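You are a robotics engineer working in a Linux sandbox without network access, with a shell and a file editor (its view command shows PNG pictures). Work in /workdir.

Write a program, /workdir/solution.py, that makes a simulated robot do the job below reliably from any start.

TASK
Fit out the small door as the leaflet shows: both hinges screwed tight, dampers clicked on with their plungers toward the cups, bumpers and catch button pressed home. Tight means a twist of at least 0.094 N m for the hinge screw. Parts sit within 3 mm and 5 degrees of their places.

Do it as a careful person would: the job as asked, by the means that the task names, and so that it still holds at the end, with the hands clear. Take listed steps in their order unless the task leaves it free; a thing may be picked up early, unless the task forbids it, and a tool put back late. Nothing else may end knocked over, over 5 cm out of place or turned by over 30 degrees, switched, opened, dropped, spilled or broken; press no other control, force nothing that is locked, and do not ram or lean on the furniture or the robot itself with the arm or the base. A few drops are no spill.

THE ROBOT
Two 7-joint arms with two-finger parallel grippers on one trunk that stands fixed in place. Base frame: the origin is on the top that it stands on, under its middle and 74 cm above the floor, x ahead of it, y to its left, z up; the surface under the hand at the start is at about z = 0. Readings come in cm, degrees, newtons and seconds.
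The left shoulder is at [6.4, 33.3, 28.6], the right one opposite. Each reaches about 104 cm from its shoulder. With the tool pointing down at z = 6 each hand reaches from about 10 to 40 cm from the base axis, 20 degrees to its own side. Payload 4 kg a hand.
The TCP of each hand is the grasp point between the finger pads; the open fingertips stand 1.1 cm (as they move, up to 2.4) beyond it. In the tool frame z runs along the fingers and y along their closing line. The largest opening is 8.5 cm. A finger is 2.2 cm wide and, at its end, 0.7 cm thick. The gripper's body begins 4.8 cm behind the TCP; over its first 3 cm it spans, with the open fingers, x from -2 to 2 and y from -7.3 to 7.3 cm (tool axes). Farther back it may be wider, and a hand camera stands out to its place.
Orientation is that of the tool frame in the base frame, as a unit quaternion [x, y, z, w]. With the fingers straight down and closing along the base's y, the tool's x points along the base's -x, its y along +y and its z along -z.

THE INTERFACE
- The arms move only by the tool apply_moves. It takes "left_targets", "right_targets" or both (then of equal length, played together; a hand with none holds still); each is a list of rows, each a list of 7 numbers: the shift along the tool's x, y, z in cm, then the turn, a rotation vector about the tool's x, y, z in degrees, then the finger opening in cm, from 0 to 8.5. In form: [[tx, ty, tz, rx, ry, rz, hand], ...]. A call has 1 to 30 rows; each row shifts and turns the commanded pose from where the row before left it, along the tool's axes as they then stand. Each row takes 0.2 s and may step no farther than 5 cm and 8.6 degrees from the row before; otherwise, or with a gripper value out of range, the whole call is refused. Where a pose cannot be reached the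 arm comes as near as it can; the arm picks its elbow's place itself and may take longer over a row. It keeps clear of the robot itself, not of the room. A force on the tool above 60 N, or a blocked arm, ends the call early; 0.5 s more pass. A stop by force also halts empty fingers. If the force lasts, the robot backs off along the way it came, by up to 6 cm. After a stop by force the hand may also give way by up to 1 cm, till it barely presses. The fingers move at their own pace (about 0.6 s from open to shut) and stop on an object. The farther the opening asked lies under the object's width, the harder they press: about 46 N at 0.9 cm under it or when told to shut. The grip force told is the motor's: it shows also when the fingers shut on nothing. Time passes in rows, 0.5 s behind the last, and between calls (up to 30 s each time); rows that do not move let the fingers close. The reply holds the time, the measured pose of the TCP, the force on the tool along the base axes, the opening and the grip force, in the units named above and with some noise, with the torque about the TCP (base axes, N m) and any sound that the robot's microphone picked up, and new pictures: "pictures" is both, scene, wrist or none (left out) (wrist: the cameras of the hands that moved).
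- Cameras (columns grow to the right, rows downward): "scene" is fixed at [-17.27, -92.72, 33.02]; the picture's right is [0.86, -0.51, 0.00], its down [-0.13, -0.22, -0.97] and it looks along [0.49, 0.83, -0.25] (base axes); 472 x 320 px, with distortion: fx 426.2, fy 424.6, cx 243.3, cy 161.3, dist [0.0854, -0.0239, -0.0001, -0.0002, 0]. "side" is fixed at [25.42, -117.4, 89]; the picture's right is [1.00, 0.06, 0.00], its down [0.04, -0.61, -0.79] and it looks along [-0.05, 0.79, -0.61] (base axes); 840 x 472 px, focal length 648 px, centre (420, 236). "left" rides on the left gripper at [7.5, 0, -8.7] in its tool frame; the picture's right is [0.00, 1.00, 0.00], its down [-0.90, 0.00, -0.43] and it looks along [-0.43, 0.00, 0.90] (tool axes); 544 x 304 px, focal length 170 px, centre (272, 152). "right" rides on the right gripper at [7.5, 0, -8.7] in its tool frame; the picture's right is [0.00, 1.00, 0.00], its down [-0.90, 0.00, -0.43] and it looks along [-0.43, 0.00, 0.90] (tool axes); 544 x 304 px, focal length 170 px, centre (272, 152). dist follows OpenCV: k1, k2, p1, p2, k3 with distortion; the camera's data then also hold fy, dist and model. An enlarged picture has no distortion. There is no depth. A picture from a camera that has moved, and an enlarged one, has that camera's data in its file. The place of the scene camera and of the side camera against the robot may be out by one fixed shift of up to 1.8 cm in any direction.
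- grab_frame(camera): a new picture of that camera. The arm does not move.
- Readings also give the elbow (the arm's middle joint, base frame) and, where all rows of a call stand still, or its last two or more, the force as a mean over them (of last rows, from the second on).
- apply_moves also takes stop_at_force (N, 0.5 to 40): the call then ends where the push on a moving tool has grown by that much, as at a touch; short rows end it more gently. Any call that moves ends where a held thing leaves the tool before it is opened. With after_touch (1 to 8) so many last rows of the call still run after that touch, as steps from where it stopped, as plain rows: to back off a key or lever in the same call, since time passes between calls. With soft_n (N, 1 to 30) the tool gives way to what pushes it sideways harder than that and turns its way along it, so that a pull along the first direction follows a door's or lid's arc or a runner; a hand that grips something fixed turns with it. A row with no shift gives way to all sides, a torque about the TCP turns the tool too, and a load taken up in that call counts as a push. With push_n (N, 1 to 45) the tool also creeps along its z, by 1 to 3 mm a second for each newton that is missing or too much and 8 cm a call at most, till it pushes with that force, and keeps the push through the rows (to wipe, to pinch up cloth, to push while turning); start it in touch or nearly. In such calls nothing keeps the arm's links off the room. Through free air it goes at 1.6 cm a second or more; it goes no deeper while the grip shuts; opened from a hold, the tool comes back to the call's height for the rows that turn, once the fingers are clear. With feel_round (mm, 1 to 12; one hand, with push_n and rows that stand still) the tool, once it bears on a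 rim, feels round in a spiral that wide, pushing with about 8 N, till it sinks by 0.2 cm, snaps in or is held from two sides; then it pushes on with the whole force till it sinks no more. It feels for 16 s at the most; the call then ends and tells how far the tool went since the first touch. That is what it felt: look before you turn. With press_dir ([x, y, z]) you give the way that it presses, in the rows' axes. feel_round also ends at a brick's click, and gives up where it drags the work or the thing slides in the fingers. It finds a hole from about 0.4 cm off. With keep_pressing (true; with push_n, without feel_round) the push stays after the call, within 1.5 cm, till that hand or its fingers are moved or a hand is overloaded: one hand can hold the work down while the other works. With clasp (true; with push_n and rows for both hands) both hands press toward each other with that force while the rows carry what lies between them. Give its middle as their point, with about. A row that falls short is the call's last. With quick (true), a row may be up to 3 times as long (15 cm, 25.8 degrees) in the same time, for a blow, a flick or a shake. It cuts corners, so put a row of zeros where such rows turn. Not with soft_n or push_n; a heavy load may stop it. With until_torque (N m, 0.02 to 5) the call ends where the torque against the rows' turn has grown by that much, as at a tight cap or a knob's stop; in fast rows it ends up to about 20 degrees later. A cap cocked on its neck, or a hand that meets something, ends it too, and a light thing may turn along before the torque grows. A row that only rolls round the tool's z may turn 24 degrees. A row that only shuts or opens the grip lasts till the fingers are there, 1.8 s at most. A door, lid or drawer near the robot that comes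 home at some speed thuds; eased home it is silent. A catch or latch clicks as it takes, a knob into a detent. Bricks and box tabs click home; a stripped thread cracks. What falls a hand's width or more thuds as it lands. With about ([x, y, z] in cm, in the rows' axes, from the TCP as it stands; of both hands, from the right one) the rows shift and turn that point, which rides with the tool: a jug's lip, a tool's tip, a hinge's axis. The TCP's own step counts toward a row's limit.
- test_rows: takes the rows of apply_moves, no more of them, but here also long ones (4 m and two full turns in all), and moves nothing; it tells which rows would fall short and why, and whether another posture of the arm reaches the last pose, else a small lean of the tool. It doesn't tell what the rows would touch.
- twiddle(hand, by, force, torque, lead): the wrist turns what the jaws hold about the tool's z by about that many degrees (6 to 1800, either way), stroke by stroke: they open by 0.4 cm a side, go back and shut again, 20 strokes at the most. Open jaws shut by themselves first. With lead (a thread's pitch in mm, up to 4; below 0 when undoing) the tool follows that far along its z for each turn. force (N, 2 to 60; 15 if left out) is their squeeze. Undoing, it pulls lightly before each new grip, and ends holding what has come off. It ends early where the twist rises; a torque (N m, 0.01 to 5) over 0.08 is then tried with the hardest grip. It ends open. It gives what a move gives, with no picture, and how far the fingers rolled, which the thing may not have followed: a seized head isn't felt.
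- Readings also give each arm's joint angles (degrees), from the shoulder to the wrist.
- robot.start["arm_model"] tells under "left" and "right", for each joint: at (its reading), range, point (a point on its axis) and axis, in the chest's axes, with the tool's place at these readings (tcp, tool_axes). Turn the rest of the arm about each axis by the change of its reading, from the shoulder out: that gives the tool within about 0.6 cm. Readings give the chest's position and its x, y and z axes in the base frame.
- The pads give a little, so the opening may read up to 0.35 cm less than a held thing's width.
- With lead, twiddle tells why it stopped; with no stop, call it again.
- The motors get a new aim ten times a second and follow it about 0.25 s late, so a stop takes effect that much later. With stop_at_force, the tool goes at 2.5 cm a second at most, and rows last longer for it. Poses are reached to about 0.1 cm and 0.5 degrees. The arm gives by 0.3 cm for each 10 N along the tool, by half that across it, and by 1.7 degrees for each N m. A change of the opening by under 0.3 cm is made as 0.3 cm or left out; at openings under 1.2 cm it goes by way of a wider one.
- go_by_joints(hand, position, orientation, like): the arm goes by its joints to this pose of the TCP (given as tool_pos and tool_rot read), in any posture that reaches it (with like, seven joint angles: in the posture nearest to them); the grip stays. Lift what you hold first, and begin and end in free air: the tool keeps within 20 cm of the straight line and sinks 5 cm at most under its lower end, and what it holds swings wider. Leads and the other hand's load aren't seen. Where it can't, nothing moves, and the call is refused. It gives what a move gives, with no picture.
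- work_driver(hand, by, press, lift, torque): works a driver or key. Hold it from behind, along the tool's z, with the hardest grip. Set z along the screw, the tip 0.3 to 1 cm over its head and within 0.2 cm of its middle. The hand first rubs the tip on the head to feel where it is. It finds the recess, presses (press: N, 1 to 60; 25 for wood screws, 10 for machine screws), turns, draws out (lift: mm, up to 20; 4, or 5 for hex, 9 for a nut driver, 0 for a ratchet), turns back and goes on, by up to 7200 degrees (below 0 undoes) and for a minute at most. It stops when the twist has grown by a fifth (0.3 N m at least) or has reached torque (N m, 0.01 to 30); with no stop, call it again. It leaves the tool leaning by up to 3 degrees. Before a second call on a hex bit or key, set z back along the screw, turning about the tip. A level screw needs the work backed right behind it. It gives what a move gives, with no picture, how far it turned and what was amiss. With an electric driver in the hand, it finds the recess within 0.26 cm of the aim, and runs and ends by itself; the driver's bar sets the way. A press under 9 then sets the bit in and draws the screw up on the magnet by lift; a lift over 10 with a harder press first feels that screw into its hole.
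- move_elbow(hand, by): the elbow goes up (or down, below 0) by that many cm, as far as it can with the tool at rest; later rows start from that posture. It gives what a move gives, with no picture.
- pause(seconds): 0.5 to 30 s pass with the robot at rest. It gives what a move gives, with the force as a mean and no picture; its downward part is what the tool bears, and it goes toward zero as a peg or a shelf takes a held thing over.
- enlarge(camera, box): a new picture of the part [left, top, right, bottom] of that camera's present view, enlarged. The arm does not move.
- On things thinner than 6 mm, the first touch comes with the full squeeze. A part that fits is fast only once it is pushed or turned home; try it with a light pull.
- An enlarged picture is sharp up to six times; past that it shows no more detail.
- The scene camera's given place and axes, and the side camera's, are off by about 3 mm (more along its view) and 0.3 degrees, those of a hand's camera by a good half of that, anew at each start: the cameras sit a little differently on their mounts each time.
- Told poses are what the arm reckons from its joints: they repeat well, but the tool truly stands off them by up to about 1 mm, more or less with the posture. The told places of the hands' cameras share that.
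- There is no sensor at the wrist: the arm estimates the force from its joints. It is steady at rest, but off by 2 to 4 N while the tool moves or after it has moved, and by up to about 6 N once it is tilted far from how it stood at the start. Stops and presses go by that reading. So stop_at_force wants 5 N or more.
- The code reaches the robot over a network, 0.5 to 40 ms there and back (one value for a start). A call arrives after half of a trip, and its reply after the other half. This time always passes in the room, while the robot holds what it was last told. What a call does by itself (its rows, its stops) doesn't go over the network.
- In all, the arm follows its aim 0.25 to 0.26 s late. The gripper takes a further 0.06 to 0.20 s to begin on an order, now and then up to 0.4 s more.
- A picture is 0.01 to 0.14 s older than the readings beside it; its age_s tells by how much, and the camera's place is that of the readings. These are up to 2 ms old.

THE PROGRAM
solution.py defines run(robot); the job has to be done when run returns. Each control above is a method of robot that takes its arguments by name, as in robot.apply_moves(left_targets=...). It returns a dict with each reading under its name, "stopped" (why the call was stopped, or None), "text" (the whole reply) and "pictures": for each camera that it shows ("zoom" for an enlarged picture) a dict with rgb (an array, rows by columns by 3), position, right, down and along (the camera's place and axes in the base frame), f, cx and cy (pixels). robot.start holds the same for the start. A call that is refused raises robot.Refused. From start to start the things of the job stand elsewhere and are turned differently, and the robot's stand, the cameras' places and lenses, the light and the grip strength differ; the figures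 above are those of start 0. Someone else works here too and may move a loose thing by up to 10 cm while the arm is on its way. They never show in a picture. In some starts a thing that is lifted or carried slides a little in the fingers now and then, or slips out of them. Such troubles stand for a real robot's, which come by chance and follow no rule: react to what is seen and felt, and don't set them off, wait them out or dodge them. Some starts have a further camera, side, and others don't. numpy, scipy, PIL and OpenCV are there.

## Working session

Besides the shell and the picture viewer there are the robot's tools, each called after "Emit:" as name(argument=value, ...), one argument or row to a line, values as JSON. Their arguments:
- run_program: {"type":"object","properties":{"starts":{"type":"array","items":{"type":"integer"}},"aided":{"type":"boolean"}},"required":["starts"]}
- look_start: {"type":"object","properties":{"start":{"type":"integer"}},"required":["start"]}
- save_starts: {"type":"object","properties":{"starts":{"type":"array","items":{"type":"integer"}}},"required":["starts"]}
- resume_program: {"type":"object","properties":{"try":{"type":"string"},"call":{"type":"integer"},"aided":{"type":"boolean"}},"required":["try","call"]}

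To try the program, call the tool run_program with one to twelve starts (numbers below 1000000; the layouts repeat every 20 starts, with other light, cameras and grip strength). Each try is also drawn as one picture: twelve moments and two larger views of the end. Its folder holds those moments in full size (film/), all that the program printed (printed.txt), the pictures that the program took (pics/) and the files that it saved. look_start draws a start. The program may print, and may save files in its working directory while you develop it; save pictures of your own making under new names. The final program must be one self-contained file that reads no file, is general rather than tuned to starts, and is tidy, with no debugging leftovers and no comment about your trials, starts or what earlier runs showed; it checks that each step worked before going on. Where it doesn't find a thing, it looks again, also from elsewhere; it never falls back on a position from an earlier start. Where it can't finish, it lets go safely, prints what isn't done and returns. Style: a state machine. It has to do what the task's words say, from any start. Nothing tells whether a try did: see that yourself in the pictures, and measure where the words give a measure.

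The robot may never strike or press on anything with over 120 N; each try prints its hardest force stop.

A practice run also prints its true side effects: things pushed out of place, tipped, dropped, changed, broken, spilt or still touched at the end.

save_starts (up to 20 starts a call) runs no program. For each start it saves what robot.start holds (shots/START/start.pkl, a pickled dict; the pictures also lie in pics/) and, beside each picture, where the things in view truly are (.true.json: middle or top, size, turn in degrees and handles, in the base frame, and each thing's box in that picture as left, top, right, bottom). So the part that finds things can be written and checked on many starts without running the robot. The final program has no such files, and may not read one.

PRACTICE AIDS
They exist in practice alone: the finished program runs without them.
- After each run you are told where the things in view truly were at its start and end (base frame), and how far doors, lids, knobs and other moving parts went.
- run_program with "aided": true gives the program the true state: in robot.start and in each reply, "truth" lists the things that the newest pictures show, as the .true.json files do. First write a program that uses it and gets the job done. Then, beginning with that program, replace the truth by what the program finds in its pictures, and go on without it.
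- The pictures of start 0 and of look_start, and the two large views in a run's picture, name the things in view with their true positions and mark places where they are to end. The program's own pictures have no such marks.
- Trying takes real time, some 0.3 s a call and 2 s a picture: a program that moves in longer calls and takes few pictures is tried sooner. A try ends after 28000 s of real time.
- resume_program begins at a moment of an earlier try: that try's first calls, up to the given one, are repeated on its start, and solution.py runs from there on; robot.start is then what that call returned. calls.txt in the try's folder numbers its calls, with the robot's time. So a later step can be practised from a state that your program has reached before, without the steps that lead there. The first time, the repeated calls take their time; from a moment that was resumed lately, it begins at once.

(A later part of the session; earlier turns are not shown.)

```bash
cd /workdir; cat src/m_job.py; ls runs/059_start4003/ runs/059_start4003/film; cat runs/059_start4010/printed.txt
```

```text
# ----------------------------------------------------------------------------- the state machine

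class State(Enum):
    SURVEY = auto()
    RETREAT = auto()
    CHOOSE = auto()
    FIND = auto()
    SEEK = auto()
    CLEAR_AWAY = auto()
    PICK = auto()
    NUDGE = auto()
    RAKE = auto()
    SET_DOWN = auto()
    PASS_OVER = auto()
    FIT = auto()
    PRESS = auto()
    TAKE_DRIVER = auto()
    DRIVE = auto()
    RETURN_DRIVER = auto()
    GIVE_UP = auto()
    FINISH = auto()
    END = auto()


class Job(Raker):
    """Each state does one step, checks it, and tells the next state; a step that fails leads to recover."""

    PATIENCE = 16           # failures and detours for one place

    def __init__(self, robot):
        super().__init__(robot)
        places = leaflet_places()
        self.steps = [(State.FIT, place) for place in places[:6]] + [(State.DRIVE, place) for place in places[2:6]]
        self.steps += [(kind, place) for place in places[6:] for kind in (State.FIT, State.PRESS)]
        self.place = None
        self.failures = Counter()
        self.clearings = Counter()
        self.nudging = None     # the thing that is to be pushed into the open, and how
        self.raking = None      # the part that is to be raked into the open, and how
        self.missing = []       # the things that have to be seen anew, each with a point near it
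        self.searches = []      # the stocks that are to be completed, each with a point to begin at

    @property
    def holder(self):
        return next((hand for hand in self.hands if hand.held), None)

    def open_steps(self):
        return [(kind, place) for kind, place in self.steps
                if not (place.key in self.things if kind is State.FIT else place.label in self.fast)]

    def seats_for(self, thing):
        """The seats of the next place that a thing can go to."""
        places = [place for kind, place in self.open_steps() if kind is State.FIT and place.name == thing.name]
        return self.seats(places[0] if places else self.place)

    def on_survey(self):
        self.survey()
        self.searches = [(SMALL_STOCK, self.things["screw board"].pose.pos), (LARGE_STOCK, self.things["hinge board"].pose.pos)]
        return State.CHOOSE

    def on_retreat(self):
        for hand in sorted(self.hands, key=lambda hand: -hand.goal.pos[2]):
            hand.park()
        return State.CHOOSE

    def on_choose(self):
        kind, self.place = (self.open_steps() or [(State.FINISH, None)])[0]
        held = self.holder and self.holder.held
        if kind is State.FINISH or self.failures[self.place] > self.PATIENCE:
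            return State.RETURN_DRIVER if isinstance(held, Driver) else State.SET_DOWN if held else State.FINISH
        kind = State.RAKE if self.raking else kind
        if isinstance(held, Driver):
            held_well = self.holder.grasp.tool.pos[2] < -0.8
            return kind if kind in (State.DRIVE, State.RAKE) and held_well else State.RETURN_DRIVER
        if held and held.name != self.place.name:
            return State.SET_DOWN
        if held:
            return {FIT: State.FIT, PASS: State.PASS_OVER, MOVE: State.SET_DOWN}[self.holder.grasp.use]
        if self.missing:
            return State.SEEK
        if self.searches:
            return State.FIND
        if kind is not State.FIT:
            return kind if kind is State.PRESS else State.TAKE_DRIVER
        if self.clearings[self.place] < 3 and self.in_the_way(self.place):
            return State.CLEAR_AWAY
        return State.PICK if self.known(self.place.name) else State.FIND

    def on_find(self):
        stock, board = (SMALL_STOCK, "screw board") if self.place.peg else (LARGE_STOCK, "hinge board")
        self.find(*self.searches.pop() if self.searches else (stock, self.things[board].pose.pos))
        return State.CHOOSE

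    def on_seek(self):
        thing, near = self.missing.pop()
        stock = LARGE_STOCK if thing.name in LARGE_STOCK else SMALL_STOCK
        self.searches.append((stock, near))
        at_hole = self.place.peg and self.place.name == thing.name and self.place.key not in self.things
        if not (at_hole and np.linalg.norm((self.seats(self.place)[0].pos - near)[:2]) < 2.5 and self.dropped_in(self.place)):
            self.inspect(self.under(near), stock)
        return State.CHOOSE

    def take_one(self, things):
        """Picks up the thing that is easiest to take; one that lies too badly is first pushed into the open."""
        ways = [(*way, thing) for thing in things for way in islice(self.ways_to_take(thing, self.seats_for(thing)), 1)]
        cost, hand, grasp, thing = min(ways, key=lambda way: way[0], default=(99.0, None, None, things[0]))
        nudge = cost > 19.0 and thing.ground != BOARD_TOP and next(self.nudges(thing), None)
        tries = sum(np.linalg.norm(tried.pos - thing.middle) < 4.0 for _, tried in self.in_vain)
        lies_free = isinstance(thing, Part) and thing.solid is thing.whole
        if lies_free and (tries > 3 or not (ways or nudge)) and (rake := next(self.rakes(thing), None)):
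            self.raking = (thing, *rake)
            return State.CHOOSE
        if nudge:
            self.nudging = (thing, *nudge)
            return State.NUDGE
        if not ways:
            raise Lost(thing, thing.middle, "can't be grasped where it seems to be")
        self.pick(hand, thing, grasp)
        return State.CHOOSE

    def on_clear_away(self):
        self.clearings[self.place] += 1
        return self.take_one(self.in_the_way(self.place))

    def on_pick(self):
        return self.take_one(self.known(self.place.name))

    def on_nudge(self):
        thing, _, _, shift = self.nudging
        self.nudge(*self.nudging)
        self.missing.append((thing, thing.middle + shift))
        self.failures[self.place] += 1
        return State.CHOOSE

    def on_rake(self):
        (part, tips, rot), self.raking = self.raking, None
        self.room.forget(part)
        self.missing.append((part, tips[-1]))
        self.failures[self.place] += 1
        self.rake(tips, rot)
        return State.CHOOSE

    def on_set_down(self):
        thing = self.set_down(self.holder, self.seats_for(self.holder.held))
        self.missing.append((thing, thing.middle))
        self.failures[self.place] += 1
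        return State.CHOOSE

    def on_pass_over(self):
        self.pass_over(self.holder, self.seats(self.place))
        return State.CHOOSE

    def on_fit(self):
        fitters = {"hinge": self.fit_hinge, "screw": self.fit_screw, "damper": self.fit_damper}
        hand = self.holder
        fitters.get(self.place.name, self.fit_peg)(hand, self.place)
        if hand.snapped and (State.PRESS, self.place) in self.steps:
            self.fast.add(self.place.label)
        return State.CHOOSE

    def on_press(self):
        self.press_home(self.place)
        self.fast.add(self.place.label)
        return State.CHOOSE

    def on_take_driver(self):
        self.take_driver()
        return State.CHOOSE

    def on_drive(self):
        self.drive(self.place)
        self.fast.add(self.place.label)
        return State.CHOOSE

    def on_return_driver(self):
        self.return_driver()
        return State.CHOOSE

    def on_give_up(self):
        """Lowers a part that is still held straight down until it touches, and lets it go there."""
        hand = self.holder
        if hand and not isinstance(hand.held, Driver):
            hand.line(Pose(np.r_[hand.goal.pos[:2], 2.0], hand.goal.rot), 0.5, stop_at_force=6.0)
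            self.let_go(hand)
        return State.FINISH

    def on_finish(self):
        for hand in self.hands:
            hand.park()
        return State.END

    def recover(self, state, trouble):
        """The state to go on from after a failure."""
        self.failures[self.place] += 1
        if self.failures[self.place] > self.PATIENCE + 3:
            return State.END if state in (State.GIVE_UP, State.FINISH) else State.GIVE_UP
        for hand in self.hands:
            try:
                hand.check_load()
            except Lost as loss:
                trouble = loss
        if isinstance(trouble, Lost):
            self.room.forget(trouble.thing)
            if not isinstance(trouble.thing, Driver):
                self.missing.append((trouble.thing, trouble.near))
        elif self.holder:
            self.holder.grasp.failures += 1
            if self.holder.grasp.failures > 1:
                self.holder.grasp.use = MOVE
        if state is State.SURVEY:
            return state if self.failures[self.place] < 4 else State.END
        return State.RETREAT if isinstance(trouble, Stuck) and state is not State.RETREAT else State.CHOOSE

    def step(self, state):
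        try:
            return getattr(self, f"on_{state.name.lower()}")()
        except (Failed, self.robot.Refused, ValueError, cv2.error) as trouble:
            print(f"{state.name.lower().replace('_', ' ')}: {trouble}")
            return self.recover(state, trouble)

    def run(self, state=State.SURVEY):
        while state is not State.END:
            state = self.step(state)
        left = [place.label for _, place in self.open_steps()]
        print("Not done: " + ", ".join(dict.fromkeys(left)) if left else "The door is fitted out.")


def run(robot):
    Job(robot).run()
runs/059_start4003/:
calls.txt
film
film.png
pics
printed.txt
solution.py

runs/059_start4003/film:
00_0s.png
01_144s.png
02_297s.png
03_714s.png
04_1222s.png
05_1850s.png
06_2532s.png
07_3454s.png
08_4251s.png
09_5224s.png
10_6109s.png
11_7490s.png
pick: the hinge slipped out of the fingers
pick: the screw is not where it was
pick: the screw did not come between the fingers
pick: the screw did not come between the fingers
pick: the screw did not come between the fingers
seek: 40.268271330558704 is not a number from -40 to 40
find: 40.268271330558704 is not a number from -40 to 40
pick: 40.268271330558704 is not a number from -40 to 40
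pick: 40.268271330558704 is not a number from -40 to 40
pick: 40.268271330558704 is not a number from -40 to 40
pick: 40.268271330558704 is not a number from -40 to 40
pick: 40.268271330558704 is not a number from -40 to 40
pick: 40.268271330558704 is not a number from -40 to 40
pick: 40.268271330558704 is not a number from -40 to 40
pick: 40.268271330558704 is not a number from -40 to 40
pick: 40.268271330558704 is not a number from -40 to 40
pick: 40.268271330558704 is not a number from -40 to 40
pick: 40.268271330558704 is not a number from -40 to 40
pick: 40.268271330558704 is not a number from -40 to 40
pick: 40.268271330558704 is not a number from -40 to 40
finish: 40.268271330558704 is not a number from -40 to 40
finish: 40.268271330558704 is not a number from -40 to 40
finish: 40.268271330558704 is not a number from -40 to 40
Not done: screw 3, screw 4, screw 1, screw 2, damper 1, damper 2, bumper 1, bumper 2, catch button 1
```

View /workdir/runs/059_start4003/film.png

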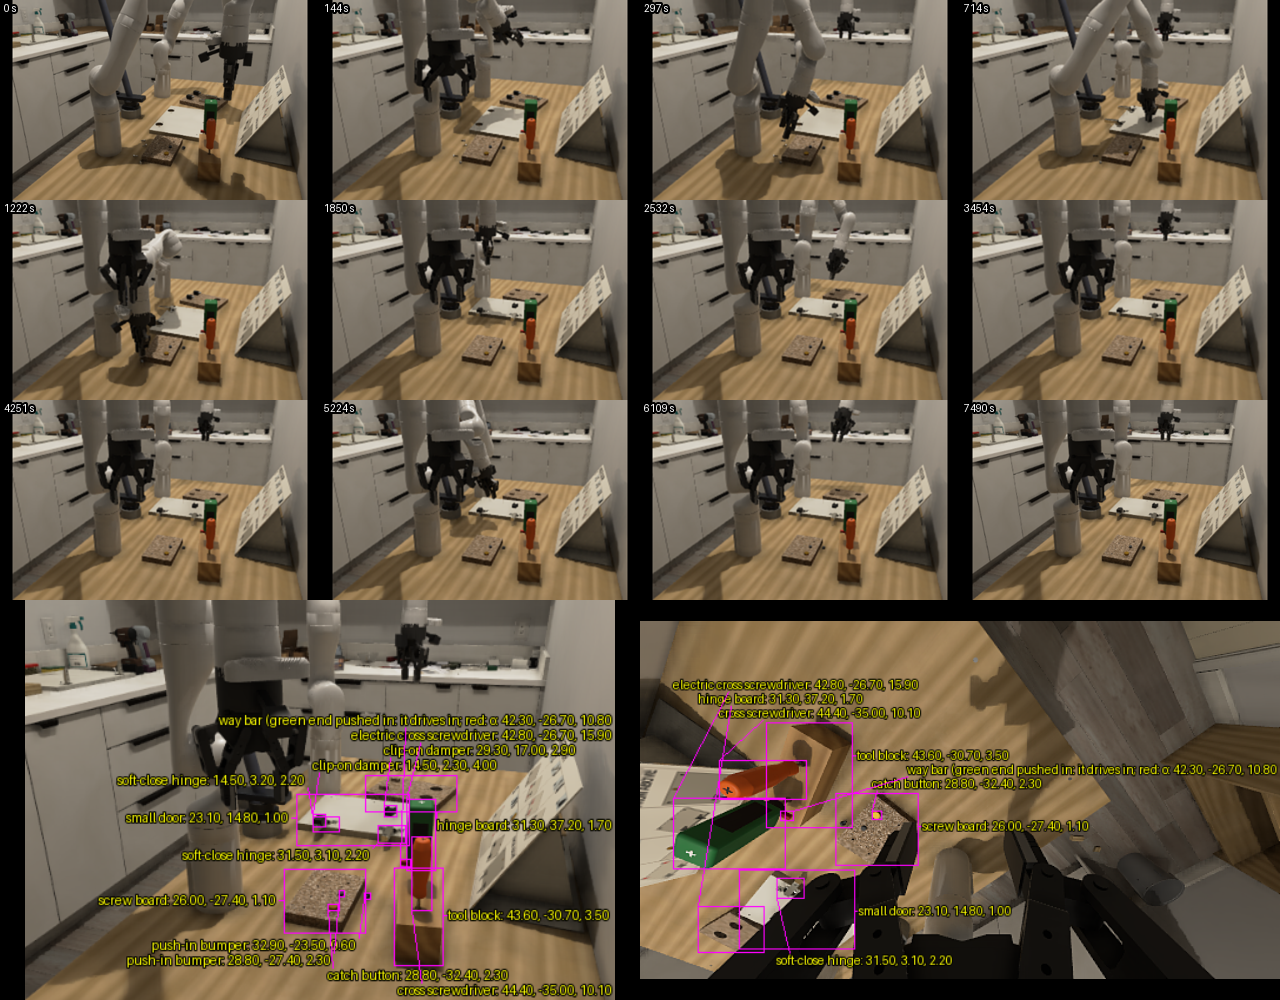

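```bash
cd /workdir; cat src/j_track.py src/j_survey.py; sed -n 150,246p src/b_arm.py; grep -n "raise_elbow" src/*.py
```

```text
# ----------------------------------------------------------------------------- keeping track of loose things

LARGE_STOCK = {"hinge": 2, "damper": 2}
SMALL_STOCK = {SCREW.name: 4, BUMPER.name: 2, BUTTON.name: 1}


class Finder(Bench):
    """Finds the loose things, and finds them again when they are not where they were."""

    def __init__(self, robot):
        super().__init__(robot)
        self.blanks = []        # the points where an inspection has found nothing
        self.certainty = 0.73   # how plainly a small part has to show; less after each search in vain

    def known(self, name):
        return [thing for thing in self.room.loose if thing.name == name]

    def count(self, name):
        """How many things of a kind are fitted, in a hand or known to lie somewhere."""
        things = self.room.loose + [hand.held for hand in self.hands if hand.held]
        return sum(thing.name == name for thing in things) + len(self.room.named(f"fitted {name}"))

    def lacking(self, stock):
        """The names of the things of a stock that are not accounted for."""
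        return [name for name, number in stock.items() for _ in range(number - self.count(name))]

    def under(self, point):
        return np.r_[point[:2], ground_at(point, self.room.grounds)]

    def closer(self, point, distance, margin, lean, unlike=None):
        """A close view of a point by whichever hand can get one."""
        hand = self.nearest_hand(point)
        return (hand.look_at(point, distance, margin, lean, unlike)
                or hand.other.look_at(point, distance, margin, lean, unlike))

    def inspect(self, point, stock):
        """Takes note of the thing of a stock that rests near a point, if there is one."""
        distance, margin = (24.0, 6.5) if stock is LARGE_STOCK else (21.0, 2.6)
        first = self.closer(point + 0.4 * UP, distance, margin, 10.0)
        if first is None:
            return
        views = list(filter(None, (first, self.closer(point + 0.4 * UP, distance, margin, 45.0, first))))
        if stock is LARGE_STOCK:
            thing = identify_large(views, point, self.room)
        else:
            thing = identify_small(views, point, self.room, self.lacking(stock), self.certainty)
        if thing:
            self.room.loose[:] = [other for other in self.room.loose if np.linalg.norm(other.pose.pos - thing.pose.pos) > 0.7]
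            self.room.loose.append(thing)

    def strays(self, view, middle, stock):
        """The points in a view where an unknown thing of a stock may rest, the likeliest first."""
        room, scale = self.room, view.scale(middle)
        least, usual, most = (1.5, 12.0, 80.0) if stock is LARGE_STOCK else (0.2, 1.3, 7.0)
        found = blobs(view, unlike_ground(view, scale, room.grounds, room.fittings + room.loose), scale, room.grounds)
        found.sort(key=lambda blob: 0.03 * np.linalg.norm(blob[0] - middle) - min(1.0, blob[1] / usual))
        return [point for point, area in found if least < area < most and np.linalg.norm(point - middle) < 20.0]

    def sweep(self, place, stock):
        """Looks down on a place and inspects what shows there; what has twice been a blank is left out."""
        view, earlier = self.nearest_hand(place).look_at(place, 35.0, 17.0, density=16.0), len(self.blanks)

        def fresh(point):
            repeats = [k for k, blank in enumerate(self.blanks) if np.linalg.norm(point - blank) < 1.0]
            return len(repeats) < 2 and all(k < earlier for k in repeats)

        while view and (lacking := len(self.lacking(stock))):
            point = next(filter(fresh, self.strays(view, place, stock)), None)
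            if point is None:
                return
            self.inspect(point, stock)
            if len(self.lacking(stock)) >= lacking:
                self.blanks.append(point)

    def find(self, stock, near):
        """Looks for what is lacking of a stock, first round a place and then all over the table.
        Where one kind is too many, one of that kind may have been mistaken."""
        places = [self.under(near + (x, y, 0.0)) for x in range(-48, 49, 12) for y in range(-112, 113, 14)]
        places = [place for place in places if 6.0 < place[0] < 54.0 and abs(place[1] + 6.0) < 60.0]
        places.sort(key=lambda place: -np.linalg.norm(place - near))
        checked = []
        while self.lacking(stock):
            doubtful = [thing for thing in self.room.loose
                        if thing.name in stock and self.count(thing.name) > stock[thing.name] and thing not in checked]
            if doubtful:
                self.room.forget(doubtful[-1])
                self.inspect(self.under(doubtful[-1].middle), stock)
                checked += self.room.loose[-1:]
            elif places:
                self.sweep(places.pop(), stock)
            else:
                self.blanks, self.certainty = [], self.certainty - 0.08
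                raise Failed(f"not found: {', '.join(self.lacking(stock))}")

    def find_door_again(self, hand):
        door = self.things["door"].pose
        known = [body for body in self.room.fittings if body not in self.room.named("fitted")]
        for lean in (0.0, 20.0):
            view = hand.look_at(door.pos, 42.0, 26.0, lean, density=10.0)
            pose = view and fit_door(view, door, known)
            if pose:
                return self.place_door(pose)
        raise Failed("the door is not to be found")


# ----------------------------------------------------------------------------- surveying the table

class Bench:
    """The two hands and the room, and the ways of finding things in it."""

    def __init__(self, robot):
        self.robot = robot
        self.left, self.right = self.hands = Hand(robot, "left"), Hand(robot, "right")
        self.left.other, self.right.other = self.right, self.left
        self.room = self.left.room = self.right.room = Room([hand.kin.shoulder for hand in self.hands])
        self.things = self.room.things

    def use(self, hand):
        """Gets the other hand out of this one's way."""
        hand.other.park()
        return hand

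    def nearest_hand(self, point):
        return self.left if point[1] > -5.0 else self.right

    def overviews(self, near, density, hand=None):
        """Yields wide views from above, those nearest to a place first, each with its middle."""
        places = [np.array([x, y, 0.0]) for x in (26.0, 35.0) for y in (-48.0, -28.0, -8.0, 8.0, 28.0, 48.0)]
        for place in sorted(places, key=lambda place: np.linalg.norm(place[:2] - near[:2])):
            viewer = self.use(hand or self.nearest_hand(place))
            if viewer.travel(Pose(place + (1.0, 0.0, 32.0), aim(180.0))):
                yield viewer.look(place + corners(span(20.0), span(22.0), (0.0,)), 0.0, density), place

    def scan(self, what, near, density, finder):
        """Looks from one place after another until the finder finds something."""
        for view, place in self.overviews(np.array(near), density):
            found = finder(view, place)
            if found is not None:
                return found
        raise Failed(f"{what} not found")

    def place_door(self, door):
        """Takes note of where the door is, and of what is fitted to it."""
        if "door" in self.things:
            change = door @ self.things["door"].pose.inverse()
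            for body in self.room.named("door", "fitted"):
                body.pose = change @ body.pose
        else:
            self.things["door"] = Body(DOOR, door)

    def find_door(self):
        def finder(view, place):
            door = match_door(find_holes(view, DOOR_TOP, place, 32.0))
            return door and (door, view)

        middle, found = np.array([34.0, -2.0, 0.0]), None
        if self.use(self.left).travel(Pose(middle + (-2.0, 0.0, 36.0), aim(-90.0, -8.0))):
            found = finder(self.left.look(middle + corners(span(29.0), span(26.0), (0.0,)), 0.0, 10.0), middle)
        door, view = found or self.scan("the door", middle, 13.0, finder)
        self.place_door(door)
        return view

    def calibrate(self, hand):
        """Finds the mount and the colour cast of a hand's camera from the door."""
        door, views = self.things["door"].pose, []
        outward = heading(door.pos - self.use(hand).kin.shoulder)
        for yaw, pitch in ((60.0, 0.0), (140.0, -25.0), (220.0, 20.0), (300.0, -10.0)):
            stations = [Eye.station(door.pos, distance, aim(outward + yaw, share * pitch), 16.0)
                        for share, distance in ((1.0, 38.0), (0.6, 38.0), (1.0, 42.0), (0.3, 42.0), (0.0, 44.0))]
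            if any(hand.kin.reaches([s])[0] and hand.spare([s])[0] > 1.0 and hand.travel(s) for s in stations):
                views.append(hand.look(door.at(DOOR_HOLES), 1.0, 13.0))
        hand.eye.mount, door, miss = calibrate(views, door)
        if miss > 0.06:
            raise Failed(f"the {hand.name} camera's views of the door disagree")
        hand.eye.white = views[0].white + whiteness(views[0], door)
        self.place_door(Pose(np.r_[door.pos[:2], DOOR_TOP], door.rot))

    def find_drivers(self):
        def finder(view, place):
            driver = find_driver(view, DRIVER, DRIVER_TOP, green, place, 28.0)
            other = find_driver(view, HAND_DRIVER, HAND_DRIVER_TOP, orange, place, 28.0)
            return driver and other and (driver, other, view)

        driver, other, view = self.scan("the screwdrivers", (35.0, -28.0), 8.0, finder)
        block = find_block([view], driver, other)
        self.things["driver"] = Driver(Pose(driver.pos, block.rot))
        self.things["hand driver"] = Body(HAND_DRIVER_ZONE, Pose(other.pos, block.rot))
        self.things["block"] = Body(BLOCK, block)

    def find_board(self, name, solid, near):
        self.things.pop(name, None)
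        known = list(self.things.values())
        pose = self.scan(f"the {name}", near, 15.0, lambda view, place: find_board(view, solid, place, 28.0, known))
        self.things[name] = Body(solid, pose)

    def survey(self):
        """Finds the things that stand on the table, and calibrates both cameras."""
        for hand in self.hands:
            hand.line(Pose(np.r_[hand.goal.pos[:2], max(31.0, hand.goal.pos[2])], hand.goal.rot))
        self.things["unknown"] = Body(UNKNOWN, Pose(np.zeros(3)))
        view = self.find_door()
        self.left.eye.white = view.white + whiteness(view, self.things["door"].pose)
        door = [self.things["door"]]
        leaflet = find_leaflet(view.balanced(self.left.eye.white), (50.0, 0.0), 40.0, door)
        leaflet = leaflet or self.scan("the leaflet", (35.0, 0.0), 8.0, lambda v, place: find_leaflet(v, place, 45.0, door))
        self.things["leaflet"] = Body(LEAFLET_ZONE, leaflet)
        self.room.walls = [Body(WALL, Pose(leaflet.pos))]
        self.find_drivers()
        del self.things["unknown"]
        self.calibrate(self.right)
        self.calibrate(self.left)
        self.find_board("hinge board", HINGE_BOARD, (35.0, 28.0))
        self.find_drivers()
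        self.find_board("screw board", SCREW_BOARD, (26.0, -28.0))
    def play(self, poses, **options):
        """Moves through poses; tells whether the last one was reached unhindered."""
        for first in range(0, len(poses), 30):
            part = poses[first:first + 30]
            self.reply = self.robot.apply_moves(**{f"{self.name}_targets": self.rows(part)}, **options)
            self.snapped |= "snap" in self.reply["text"].lower()
            distance, angle = self.off(part[-1])
            if self.reply["stopped"] or "push_n" in options or distance > 0.8 or angle > 3.0:
                self.take(self.reply)
                return False
            self.goal = part[-1]
        return True

    def line(self, pose, stride=4.0, **options):
        return self.play(between(self.goal, pose, 0, stride), **options)

    def fly(self, poses, **options):
        """A move in free air. The joints stick a little, so only the mean error is taken out."""
        if not self.play(poses, **options):
            return False
        self.free_moves += 1
        error = self.goal.inverse() @ self.pose
        share = 1.0 / min(self.free_moves + 1, 8)
        self.goal = self.goal @ Pose(share * error.pos, from_vector(share * to_vector(error.rot)))
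        return True

    def feel(self, pose, beyond, way=-UP, firm=0.26, step=0.15):
        """Goes along a way in small steps, to a pose and so far beyond it, till something holds
        the tool up. Tells how far short of the pose that was, or None where nothing did."""
        self.goal = self.goal.shifted(0.6 * (self.pose.pos - self.goal.pos))
        ahead, self.idle = (pose.pos - self.goal.pos) @ way, self.force
        for left in np.linspace(ahead, -beyond, int(np.ceil((ahead + beyond) / step - 0.1)) + 1)[1:]:
            error = self.pose.pos - self.goal.pos
            if left > 0.0 and error @ way > -0.14:
                self.goal = self.goal.shifted(0.5 * (error - way * (error @ way)))
            moved = self.play([pose.shifted(-left * way)])
            lag = (self.goal.pos - self.pose.pos) @ way
            if not moved or lag + 0.02 * (self.idle - self.force) @ way > firm:
                self.touch = self.pose
                self.play([self.goal.shifted(-(lag + 0.02) * way)])
                return (pose.pos - self.touch.pos) @ way
        return None

    def tug(self):
        """Pulls up lightly, and tells whether something holds the tool down."""
        self.play([self.goal.raised(self.pose.pos[2] + 0.23 - self.goal.pos[2])])
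        return self.goal.pos[2] - self.pose.pos[2] + 0.02 * (self.idle - self.force)[2] > 0.17

    def press(self, forces):
        """Presses straight down with one force after another until something snaps home, and eases off."""
        down = (-UP @ self.goal.rot).tolist()
        for force in forces:
            if not self.snapped:
                self.hold_still(8, push_n=force, press_dir=down)
        self.hold_still(8, push_n=5.0, press_dir=down)

    def hold_still(self, count=1, **options):
        return self.play([self.goal] * count, **options)

    def rest(self, seconds=0.5):
        self.reply = self.robot.pause(seconds=seconds)

    def grip(self, opening):
        self.opening = float(opening)
        self.hold_still()
        return self.gap

    def rehearse(self, poses):
        """What the robot says when it is asked to follow poses."""
        some = [poses[round(k)] for k in np.linspace(0, len(poses) - 1, min(len(poses), 30))]
        return self.robot.test_rows(**{f"{self.name}_targets": self.rows(some)})["text"]

    def raise_elbow(self):
        """Takes the elbow up again where it has sunk to one side."""
        sunk = self.kin.posture([self.goal])[2][0, 2] - self.reading("elbow")[2]
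        if sunk > 1.5:
            self.take(self.robot.move_elbow(hand=self.name, by=float(sunk)))

    def swing_to(self, pose, joints):
        """Goes to a pose by the joints; tells whether it could."""
        try:
            self.reply = self.robot.go_by_joints(
                hand=self.name, position=pose.pos.tolist(), like=joints.tolist(),
                orientation=Rotation.from_matrix(pose.rot).as_quat().tolist())
        except self.robot.Refused:
            return False
        self.take(self.reply)
        return self.off(pose)[0] < 1.0

    def swing_in_stages(self, pose, joints):
        """The same in short stages, with the arm drawn up high while the wrist turns and flips over."""
        now = self.joints
        bend, new_bend = 25.0 * np.sign([now[5], joints[5]])
        wrists = now[4:], (now[4], bend, now[6]), (joints[4], bend, joints[6]), (joints[4], new_bend, joints[6]), joints[4:]
        marks = [now] + [np.r_[25.0, -20.0, 0.0, 115.0, wrist] for wrist in wrists] + [joints]
        stages = [stage for a, b in zip(marks, marks[1:]) for stage in np.linspace(a, b, 2 + int(np.abs(b - a).max() / 55.0))[1:]]
        return all(self.swing_to(self.kin.forward(stage)[0], stage) for stage in stages[:-1]) and self.swing_to(pose, joints)
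src/b_arm.py:222:    def raise_elbow(self):
src/i_room.py:224:        self.raise_elbow()
```

```bash
cd /workdir; grep -n "move_elbow\|go_by_joints" runs/059_start4010/calls.txt | tail -20; wc -l runs/059_start4010/calls.txt; tail -60 runs/059_start4010/calls.txt | cut -c1-200
```

```text
198:198 337.2 s go_by_joints
199:199 349.0 s go_by_joints
206:206 370.1 s go_by_joints
207:207 374.1 s go_by_joints
268:268 431.7 s move_elbow
306:306 472.5 s move_elbow
354:354 513.9 s go_by_joints
374:374 535.4 s move_elbow
441:441 608.3 s go_by_joints
463:463 636.9 s go_by_joints
510:510 678.1 s go_by_joints
516:516 689.2 s go_by_joints
535:535 713.1 s go_by_joints
549:549 727.6 s move_elbow
591:591 776.4 s move_elbow
615:615 807.3 s move_elbow
636:636 831.9 s move_elbow
685:685 879.4 s go_by_joints
704:704 901.4 s move_elbow
707:707 911.7 s go_by_joints
736 runs/059_start4010/calls.txt
677 865.7 s apply_moves
678 867.0 s apply_moves
679 868.0 s pause
680 868.0 s enlarge
681 869.2 s test_rows
682 869.2 s test_rows
683 871.5 s test_rows
684 874.0 s apply_moves
685 879.4 s go_by_joints
686 880.3 s apply_moves
687 880.4 s test_rows
688 887.0 s apply_moves
689 888.0 s apply_moves
690 889.0 s pause
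691 889.0 s enlarge
692 890.6 s apply_moves
693 891.5 s apply_moves
694 892.3 s apply_moves
695 893.0 s apply_moves
696 893.7 s apply_moves
697 894.4 s apply_moves
698 895.1 s apply_moves
699 895.8 s apply_moves
700 896.5 s apply_moves
701 897.2 s apply_moves
702 898.3 s apply_moves
703 899.8 s apply_moves
704 901.4 s move_elbow
705 902.2 s test_rows
706 904.8 s apply_moves
707 911.7 s go_by_joints
708 911.9 s test_rows
709 915.9 s apply_moves
710 917.0 s pause
711 917.0 s enlarge
712 917.0 s test_rows
713 920.3 s apply_moves
714 921.3 s pause
715 921.3 s enlarge
716 923.8 s test_rows
717 923.8 s test_rows
718 927.0 s apply_moves
719 929.4 s test_rows
720 936.5 s apply_moves
721 937.5 s pause
722 937.5 s enlarge
723 939.2 s apply_moves
724 940.1 s apply_moves
725 940.8 s apply_moves
726 941.5 s apply_moves
727 942.2 s apply_moves
728 942.9 s apply_moves
729 943.6 s apply_moves
730 944.3 s apply_moves
731 945.0 s apply_moves
732 946.1 s apply_moves
733 947.2 s apply_moves
734 962.9 s apply_moves
735 966.3 s apply_moves
736 977.5 s apply_moves
```

```bash
cd /workdir; awk '$2>1200 && $2<1900' runs/059_start4003/calls.txt | grep -v "apply_moves\|test_rows\|pause" | awk '{printf "%s:%s:%s  ", $1,$2,$4}'; echo; ls runs/059_start4003/pics | grep -v json | head -400 | tr '\n' ' '; sed -n 205,317p src/i_room.py
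```

```text
1018:1201.0:enlarge  1022:1205.6:enlarge  1030:1223.2:enlarge  1043:1236.4:move_elbow  1061:1257.0:enlarge  1065:1260.3:enlarge  1067:1264.2:move_elbow  1071:1268.9:enlarge  1090:1289.2:enlarge  1093:1292.5:enlarge  1106:1309.3:go_by_joints  1112:1314.0:enlarge  1126:1324.5:enlarge  1148:1341.8:enlarge  1153:1349.9:enlarge  1175:1375.2:enlarge  1179:1377.9:enlarge  1180:1377.9:enlarge  1189:1406.6:work_driver  1208:1420.9:enlarge  1212:1422.9:enlarge  1213:1422.9:enlarge  1223:1455.3:work_driver  1242:1470.0:enlarge  1246:1472.2:enlarge  1247:1472.2:enlarge  1256:1499.2:work_driver  1276:1514.1:enlarge  1280:1516.1:enlarge  1281:1516.1:enlarge  1290:1544.0:work_driver  1352:1601.2:go_by_joints  1357:1605.8:enlarge  1372:1621.5:enlarge  1373:1621.5:enlarge  1389:1633.9:enlarge  1424:1665.2:enlarge  1439:1679.8:enlarge  1440:1679.8:enlarge  1455:1691.9:enlarge  1460:1704.8:go_by_joints  1464:1707.2:enlarge  1468:1710.1:enlarge  1469:1713.9:move_elbow  1473:1717.4:enlarge  1477:1723.1:enlarge  1478:1726.6:move_elbow  1482:1729.3:enlarge  1483:1729.3:enlarge  1487:1732.0:enlarge  1491:1734.5:enlarge  1496:1743.2:enlarge  1532:1780.7:enlarge  1536:1783.9:enlarge  1540:1792.7:go_by_joints  1544:1797.8:enlarge  1548:1800.3:enlarge  1552:1803.5:enlarge  1555:1817.9:go_by_joints  1559:1820.4:enlarge  1563:1822.8:enlarge  1566:1834.8:go_by_joints  1570:1836.5:enlarge  1571:1836.5:enlarge  1574:1843.0:go_by_joints  1575:1849.9:go_by_joints  1579:1852.2:enlarge  1583:1854.7:enlarge  1587:1861.2:enlarge  1591:1863.6:enlarge  1595:1870.9:enlarge  1599:1876.6:enlarge  1600:1885.7:move_elbow  1603:1892.9:go_by_joints  1604:1899.3:go_by_joints  
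000_left.png 000_right.png 000_scene.png 000_side.png 009_zoom.png 010_zoom.png 011_zoom.png 012_zoom.png 017_zoom.png 021_zoom.png 022_zoom.png 026_zoom.png 027_zoom.png 031_zoom.png 032_zoom.png 036_zoom.png 042_zoom.png 047_zoom.png 048_zoom.png 052_zoom.png 053_zoom.png 057_zoom.png 058_zoom.png 062_zoom.png 063_zoom.png 064_zoom.png 065_zoom.png 070_zoom.png 073_zoom.png 074_zoom.png 075_zoom.png 076_zoom.png 082_zoom.png 083_zoom.png 088_zoom.png 098_zoom.png 1001_zoom.png 1015_zoom.png 103_zoom.png 1053_zoom.png 1062_zoom.png 1078_zoom.png 1082_zoom.png 1091_zoom.png 111_zoom.png 1122_zoom.png 1126_zoom.png 1132_zoom.png 1152_zoom.png 1155_zoom.png 115_zoom.png 1174_zoom.png 1188_zoom.png 1210_zoom.png 1215_zoom.png 1238_zoom.png 1242_zoom.png 1243_zoom.png 1271_zoom.png 1275_zoom.png 1276_zoom.png 1306_zoom.png 1310_zoom.png 1311_zoom.png 1341_zoom.png 1345_zoom.png 1346_zoom.png 137_zoom.png 1423_zoom.png 142_zoom.png 1438_zoom.png 1439_zoom.png 1455_zoom.png 1490_zoom.png 1506_zoom.png 1507_zoom.png 1522_zoom.png 1531_zoom.png 1535_zoom.png 1540_zoom.png 1544_zoom.png 1549_zoom.png 1550_zoom.png 1554_zoom.png 1558_zoom.png 1563_zoom.png 1600_zoom.png 1604_zoom.png 1612_zoom.png 1616_zoom.png 1620_zoom.png 1627_zoom.png 162_zoom.png 1631_zoom.png 1638_zoom.png 1639_zoom.png 1648_zoom.png 1652_zoom.png 1656_zoom.png 1660_zoom.png 1664_zoom.png 1668_zoom.png 1677_zoom.png 1678_zoom.png 1686_zoom.png 1690_zoom.png 1694_zoom.png 1698_zoom.png 169_zoom.png 1705_zoom.png 1706_zoom.png 170_zoom.png 1712_zoom.png 1716_zoom.png 1722_zoom.png 1723_zoom.png 1730_zoom.png 1734_zoom.png 1738_zoom.png 1739_zoom.png 1743_zoom.png 1747_zoom.png 174_zoom.png 1751_zoom.png 1755_zoom.png 1759_zoom.png 1760_zoom.png 1764_zoom.png 1768_zoom.png 1775_zoom.png 1776_zoom.png 1784_zoom.png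 1785_zoom.png 1789_zoom.png 1793_zoom.png 1797_zoom.png 179_zoom.png 1801_zoom.png 1805_zoom.png 1809_zoom.png 1815_zoom.png 1816_zoom.png 1822_zoom.png 1823_zoom.png 1830_zoom.png 1831_zoom.png 1835_zoom.png 1839_zoom.png 183_zoom.png 1844_zoom.png 1848_zoom.png 1856_zoom.png 1857_zoom.png 1863_zoom.png 1864_zoom.png 1868_zoom.png 1869_zoom.png 1874_zoom.png 1878_zoom.png 187_zoom.png 1882_zoom.png 1886_zoom.png 1892_zoom.png 1893_zoom.png 1897_zoom.png 1898_zoom.png 1904_zoom.png 1905_zoom.png 1911_zoom.png 1912_zoom.png 1918_zoom.png 1919_zoom.png 1925_zoom.png 1926_zoom.png 1932_zoom.png 1933_zoom.png 1937_zoom.png 193_zoom.png 1941_zoom.png 1948_zoom.png 1949_zoom.png 1955_zoom.png 1956_zoom.png 1960_zoom.png 1964_zoom.png 1971_zoom.png 1972_zoom.png 1978_zoom.png 1979_zoom.png 197_zoom.png 1985_zoom.png 1986_zoom.png 1992_zoom.png 1993_zoom.png 1999_zoom.png 2000_zoom.png 2006_zoom.png 2007_zoom.png 2013_zoom.png 2014_zoom.png 201_zoom.png 2020_zoom.png 2021_zoom.png 2027_zoom.png 2028_zoom.png 2034_zoom.png 2035_zoom.png 2041_zoom.png 2042_zoom.png 2049_zoom.png 2053_zoom.png 2057_zoom.png 2058_zoom.png 2062_zoom.png 2063_zoom.png 2067_zoom.png 2068_zoom.png 206_zoom.png 2072_zoom.png 2076_zoom.png 2080_zoom.png 2084_zoom.png 2089_zoom.png 2093_zoom.png 2098_zoom.png 2099_zoom.png 2103_zoom.png 2107_zoom.png 210_zoom.png 2111_zoom.png 2112_zoom.png 2116_zoom.png 2120_zoom.png 2124_zoom.png 2128_zoom.png 2132_zoom.png 2133_zoom.png 2137_zoom.png 2141_zoom.png 2145_zoom.png 2149_zoom.png 2153_zoom.png 2154_zoom.png 2158_zoom.png 2162_zoom.png 2166_zoom.png 2167_zoom.png 2171_zoom.png 2172_zoom.png 2176_zoom.png 2180_zoom.png 2185_zoom.png 2189_zoom.png 2193_zoom.png 2194_zoom.png 2198_zoom.png 2203_zoom.png 2207_zoom.png 2208_zoom.png 220_zoom.png 2215_zoom.png 2222_zoom.png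 2226_zoom.png 2227_zoom.png 2232_zoom.png 2237_zoom.png 2244_zoom.png 2248_zoom.png 2252_zoom.png 2256_zoom.png 2261_zoom.png 2262_zoom.png 2266_zoom.png 2270_zoom.png 2274_zoom.png 2278_zoom.png 2282_zoom.png 2287_zoom.png 2291_zoom.png 2292_zoom.png 2296_zoom.png 2300_zoom.png 2304_zoom.png 2305_zoom.png 2309_zoom.png 230_zoom.png 2313_zoom.png 2317_zoom.png 2318_zoom.png 2325_zoom.png 2326_zoom.png 2333_zoom.png 2337_zoom.png 2342_zoom.png 2346_zoom.png 2353_zoom.png 2357_zoom.png 2361_zoom.png 2362_zoom.png 2370_zoom.png 2374_zoom.png 2378_zoom.png 2382_zoom.png 2389_zoom.png 238_zoom.png 2390_zoom.png 2396_zoom.png 2400_zoom.png 2408_zoom.png 2409_zoom.png 2413_zoom.png 2420_zoom.png 2427_zoom.png 2428_zoom.png 242_zoom.png 2432_zoom.png 2433_zoom.png 2437_zoom.png 2438_zoom.png 2442_zoom.png 2449_zoom.png 2453_zoom.png 2454_zoom.png 2458_zoom.png 2459_zoom.png 2463_zoom.png 2464_zoom.png 2468_zoom.png 2469_zoom.png 246_zoom.png 2473_zoom.png 2474_zoom.png 2478_zoom.png 2482_zoom.png 2486_zoom.png 2487_zoom.png 2491_zoom.png 2495_zoom.png 2500_zoom.png 2501_zoom.png 2505_zoom.png 2509_zoom.png 2515_zoom.png 2516_zoom.png 2520_zoom.png 2524_zoom.png 2528_zoom.png 2532_zoom.png 2540_zoom.png 2544_zoom.png 2548_zoom.png 2549_zoom.png 2553_zoom.png 2554_zoom.png 2558_zoom.png 2559_zoom.png 255_zoom.png 2563_zoom.png 2567_zoom.png 2571_zoom.png 2575_zoom.png 2580_zoom.png 2584_zoom.png 2588_zoom.png 2589_zoom.png 2593_zoom.png 2597_zoom.png 2602_zoom.png 2603_zoom.png 2607_zoom.png 2611_zoom.png 2615_zoom.png 2619_zoom.png 2623_zoom.png 2624_zoom.png 2628_zoom.png 2632_zoom.png 2637_zoom.png 2641_zoom.png 2646_zoom.png 2650_zoom.png 2654_zoom.png 2655_zoom.png 2660_zoom.png 2664_zoom.png 2668_zoom.png 2669_zoom.png 2673_zoom.png 2674_zoom.png 2678_zoom.png 2682_zoom.png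 2686_zoom.png 2690_zoom.png 2694_zoom.png 2695_zoom.png 2699_zoom.png 2703_zoom.png 2707_zoom.png 2708_zoom.png 2715_zoom.png             if index in done:
                continue
            if index != last:
                leg = self.leg(nodes[last], nodes[index], joints, index == len(nodes) - 1, wanted[[last, index]], loose)
                if leg is None or (index == 1 and not self.kin.comfortable(leg[1])):
                    continue
                legs, joints = legs + [(*leg, nodes[index])], leg[1]
            if index == 1:
                return legs
            done.add(index)
            for k in set(range(len(nodes))) - done:
                total, count = cost + 2.0 + self.effort(nodes[index], nodes[k]), count + 1
                heapq.heappush(queue, (total + self.effort(nodes[k], goal), count, total, index, k, legs, joints))
        return None

    def travel(self, goal, loose=False):
        """Goes to a goal; tells whether there was a way."""
        if self.effort(self.goal, goal) < 0.2:
            return self.line(goal)
        self.raise_elbow()
        legs = self.way_to(goal, loose)
        if legs:
            self.trail = (self.trail + [self.goal] + [end for _, _, end in legs[:-1]])[-5:]
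        for by_rows, stage in groupby(legs or [], key=lambda leg: bool(leg[0])):
            stage = list(stage)
            poses = [pose for leg in stage for pose in leg[0]]
            if not by_rows:
                (_, joints, end), at_hub = stage[-1], self.kin.posture([self.hub])[0][0, 0]
                arrived = (self.swing_to(end, joints) or (self.swing_to(self.hub, at_hub) and self.swing_to(end, joints))
                           or self.swing_in_stages(end, joints))
                self.check_load()
                if not arrived:
                    return False
            elif "short" in self.rehearse(poses):
                return False
            elif not (self.fly(poses) or (self.off(poses[-1])[0] < 2.0 and self.line(poses[-1]))):
                self.check_load()
                raise Stuck(f"the {self.name} arm was held up on its way")
        return legs is not None

    def rise(self):
        """Takes the hand high up by any plain way that the robot says it can follow; tells whether there was one."""
        here, gap = self.goal, max(self.opening, self.gap)
        wanted = min(0.2, self.spare([here], gap, self.load)[0] - 0.15)
        for step, over, rot in product((here.raised(4.0), here.backed(5.0), here.raised(10.0)), (here, self.hub),
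                                       (aim(lean_and_yaw(here.rot)[1]), here.rot)):
            poses = between(here, step, 0, 2.0) + between(step, Pose(np.r_[over.pos[:2], 38.0], rot), 0, 2.0, 4.0)
            if self.spare(poses, gap, self.load).min() > wanted and "short" not in self.rehearse(poses):
                self.fly(poses, stop_at_force=15.0)
                self.check_load()
                return True
        return False

    def go(self, goal):
        for again in (False, True):
            if (not again or self.rise()) and (self.travel(goal) or self.travel(goal, True)):
                return
        raise Stuck(f"the {self.name} arm finds no way")

    def move(self, goal, stride=0.5):
        """A short straight move close to things."""
        if not self.line(goal, stride, stop_at_force=12.0):
            raise Failed(f"the {self.name} hand met something")

    def park(self):
        if self.off(self.home)[0] > 2.0:
            self.go(self.home)

    def stations(self, point, distance, lean=0.0, unlike=None):
        """Poses to see a point from, best first. The line of sight should lean so much from
        the vertical, and differ from that of an earlier view."""
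        poses = [Eye.station(point, distance + more, aim(yaw, pitch), above) for yaw in range(0, 360, 30)
                 for pitch, above in ((0, 22), (0, 5), (-20, 22), (-45, 22), (20, 22), (20, 5)) for more in (0, 7, 16)]
        poses = [pose for pose, fine in zip(poses, self.kin.reaches(poses)) if fine]
        poses = [pose for pose, spare in zip(poses, self.spare(poses) if poses else ()) if spare > 1.0]
        around = point + np.vstack([ring(0.0, 0.0, 0.0, 0.7, 6)[0], 0.5 * UP])
        hiders = self.room.fittings + self.room.grounds
        options = []
        for pose, strain in zip(poses, self.strain(poses) if poses else ()):
            eye = pose.at(CAMERA.pos)
            line = unit(eye - point)
            cost = 3.0 * strain + 0.5 * self.effort(self.goal, pose) + 0.4 * abs(np.degrees(np.arccos(line[2])) - lean)
            cost += 0.9 * (np.linalg.norm(eye - point) - distance) + 1.5 * max(0.0, 10.0 - pose.pos[0])
            cost += 8.0 * np.any([body.hides(eye, around) for body in hiders], axis=0).sum()
            if unlike is not None:
                cost += 0.8 * max(0.0, 50.0 - np.linalg.norm(swing(line, unit(unlike.camera.pos - point))))
            options.append((cost, pose))
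        return [pose for cost, pose in sorted(options, key=lambda option: option[0]) if cost < 60.0]

    def look(self, points, margin=0.0, density=0.0):
        self.rest()
        return self.eye.look(points, margin, density)

    def peek(self, pose, points, heights):
        """Goes to a place above a pose from where neither hand nor load hides some points."""
        poses = [pose.raised(height).shifted(aside * level(way)) for height in heights
                 for aside, way in [(0.0, 0), *product((1.2, 2.5, 4.0, 6.0), range(0, 360, 45))]]
        own = [Body(fingers(round(self.gap, 1)), Pose(np.zeros(3)))] + ([self.load] if self.held else [])
        costs = 3.0 * np.maximum(0.6 - self.spare(poses, self.gap, self.load), 0.0) + 9.0 * ~self.kin.reaches(poses)
        for k, station in enumerate(poses):
            hidden = [body.hides(CAMERA.pos, station.local(points)) for body in own]
            hidden += [body.hides(station.at(CAMERA.pos), points) for body in self.room.fittings]
            costs[k] += 6.0 * np.any(hidden, axis=0).mean() + 0.1 * np.linalg.norm(station.pos - pose.pos)
        if not any(self.travel(poses[k], loose) for loose in (False, True) for k in np.argsort(costs)[:6]):
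            raise Stuck(f"the {self.name} arm finds no place to look from")

    def look_at(self, point, distance, margin, lean=0.0, unlike=None, density=0.0):
        """Goes where a point can be seen well, and looks; None where there is no such place."""
        self.other.park()
        for station in self.stations(np.asarray(point, float), distance, lean, unlike)[:8]:
            if self.travel(station):
                return self.look(point, margin, density)
        return None
```

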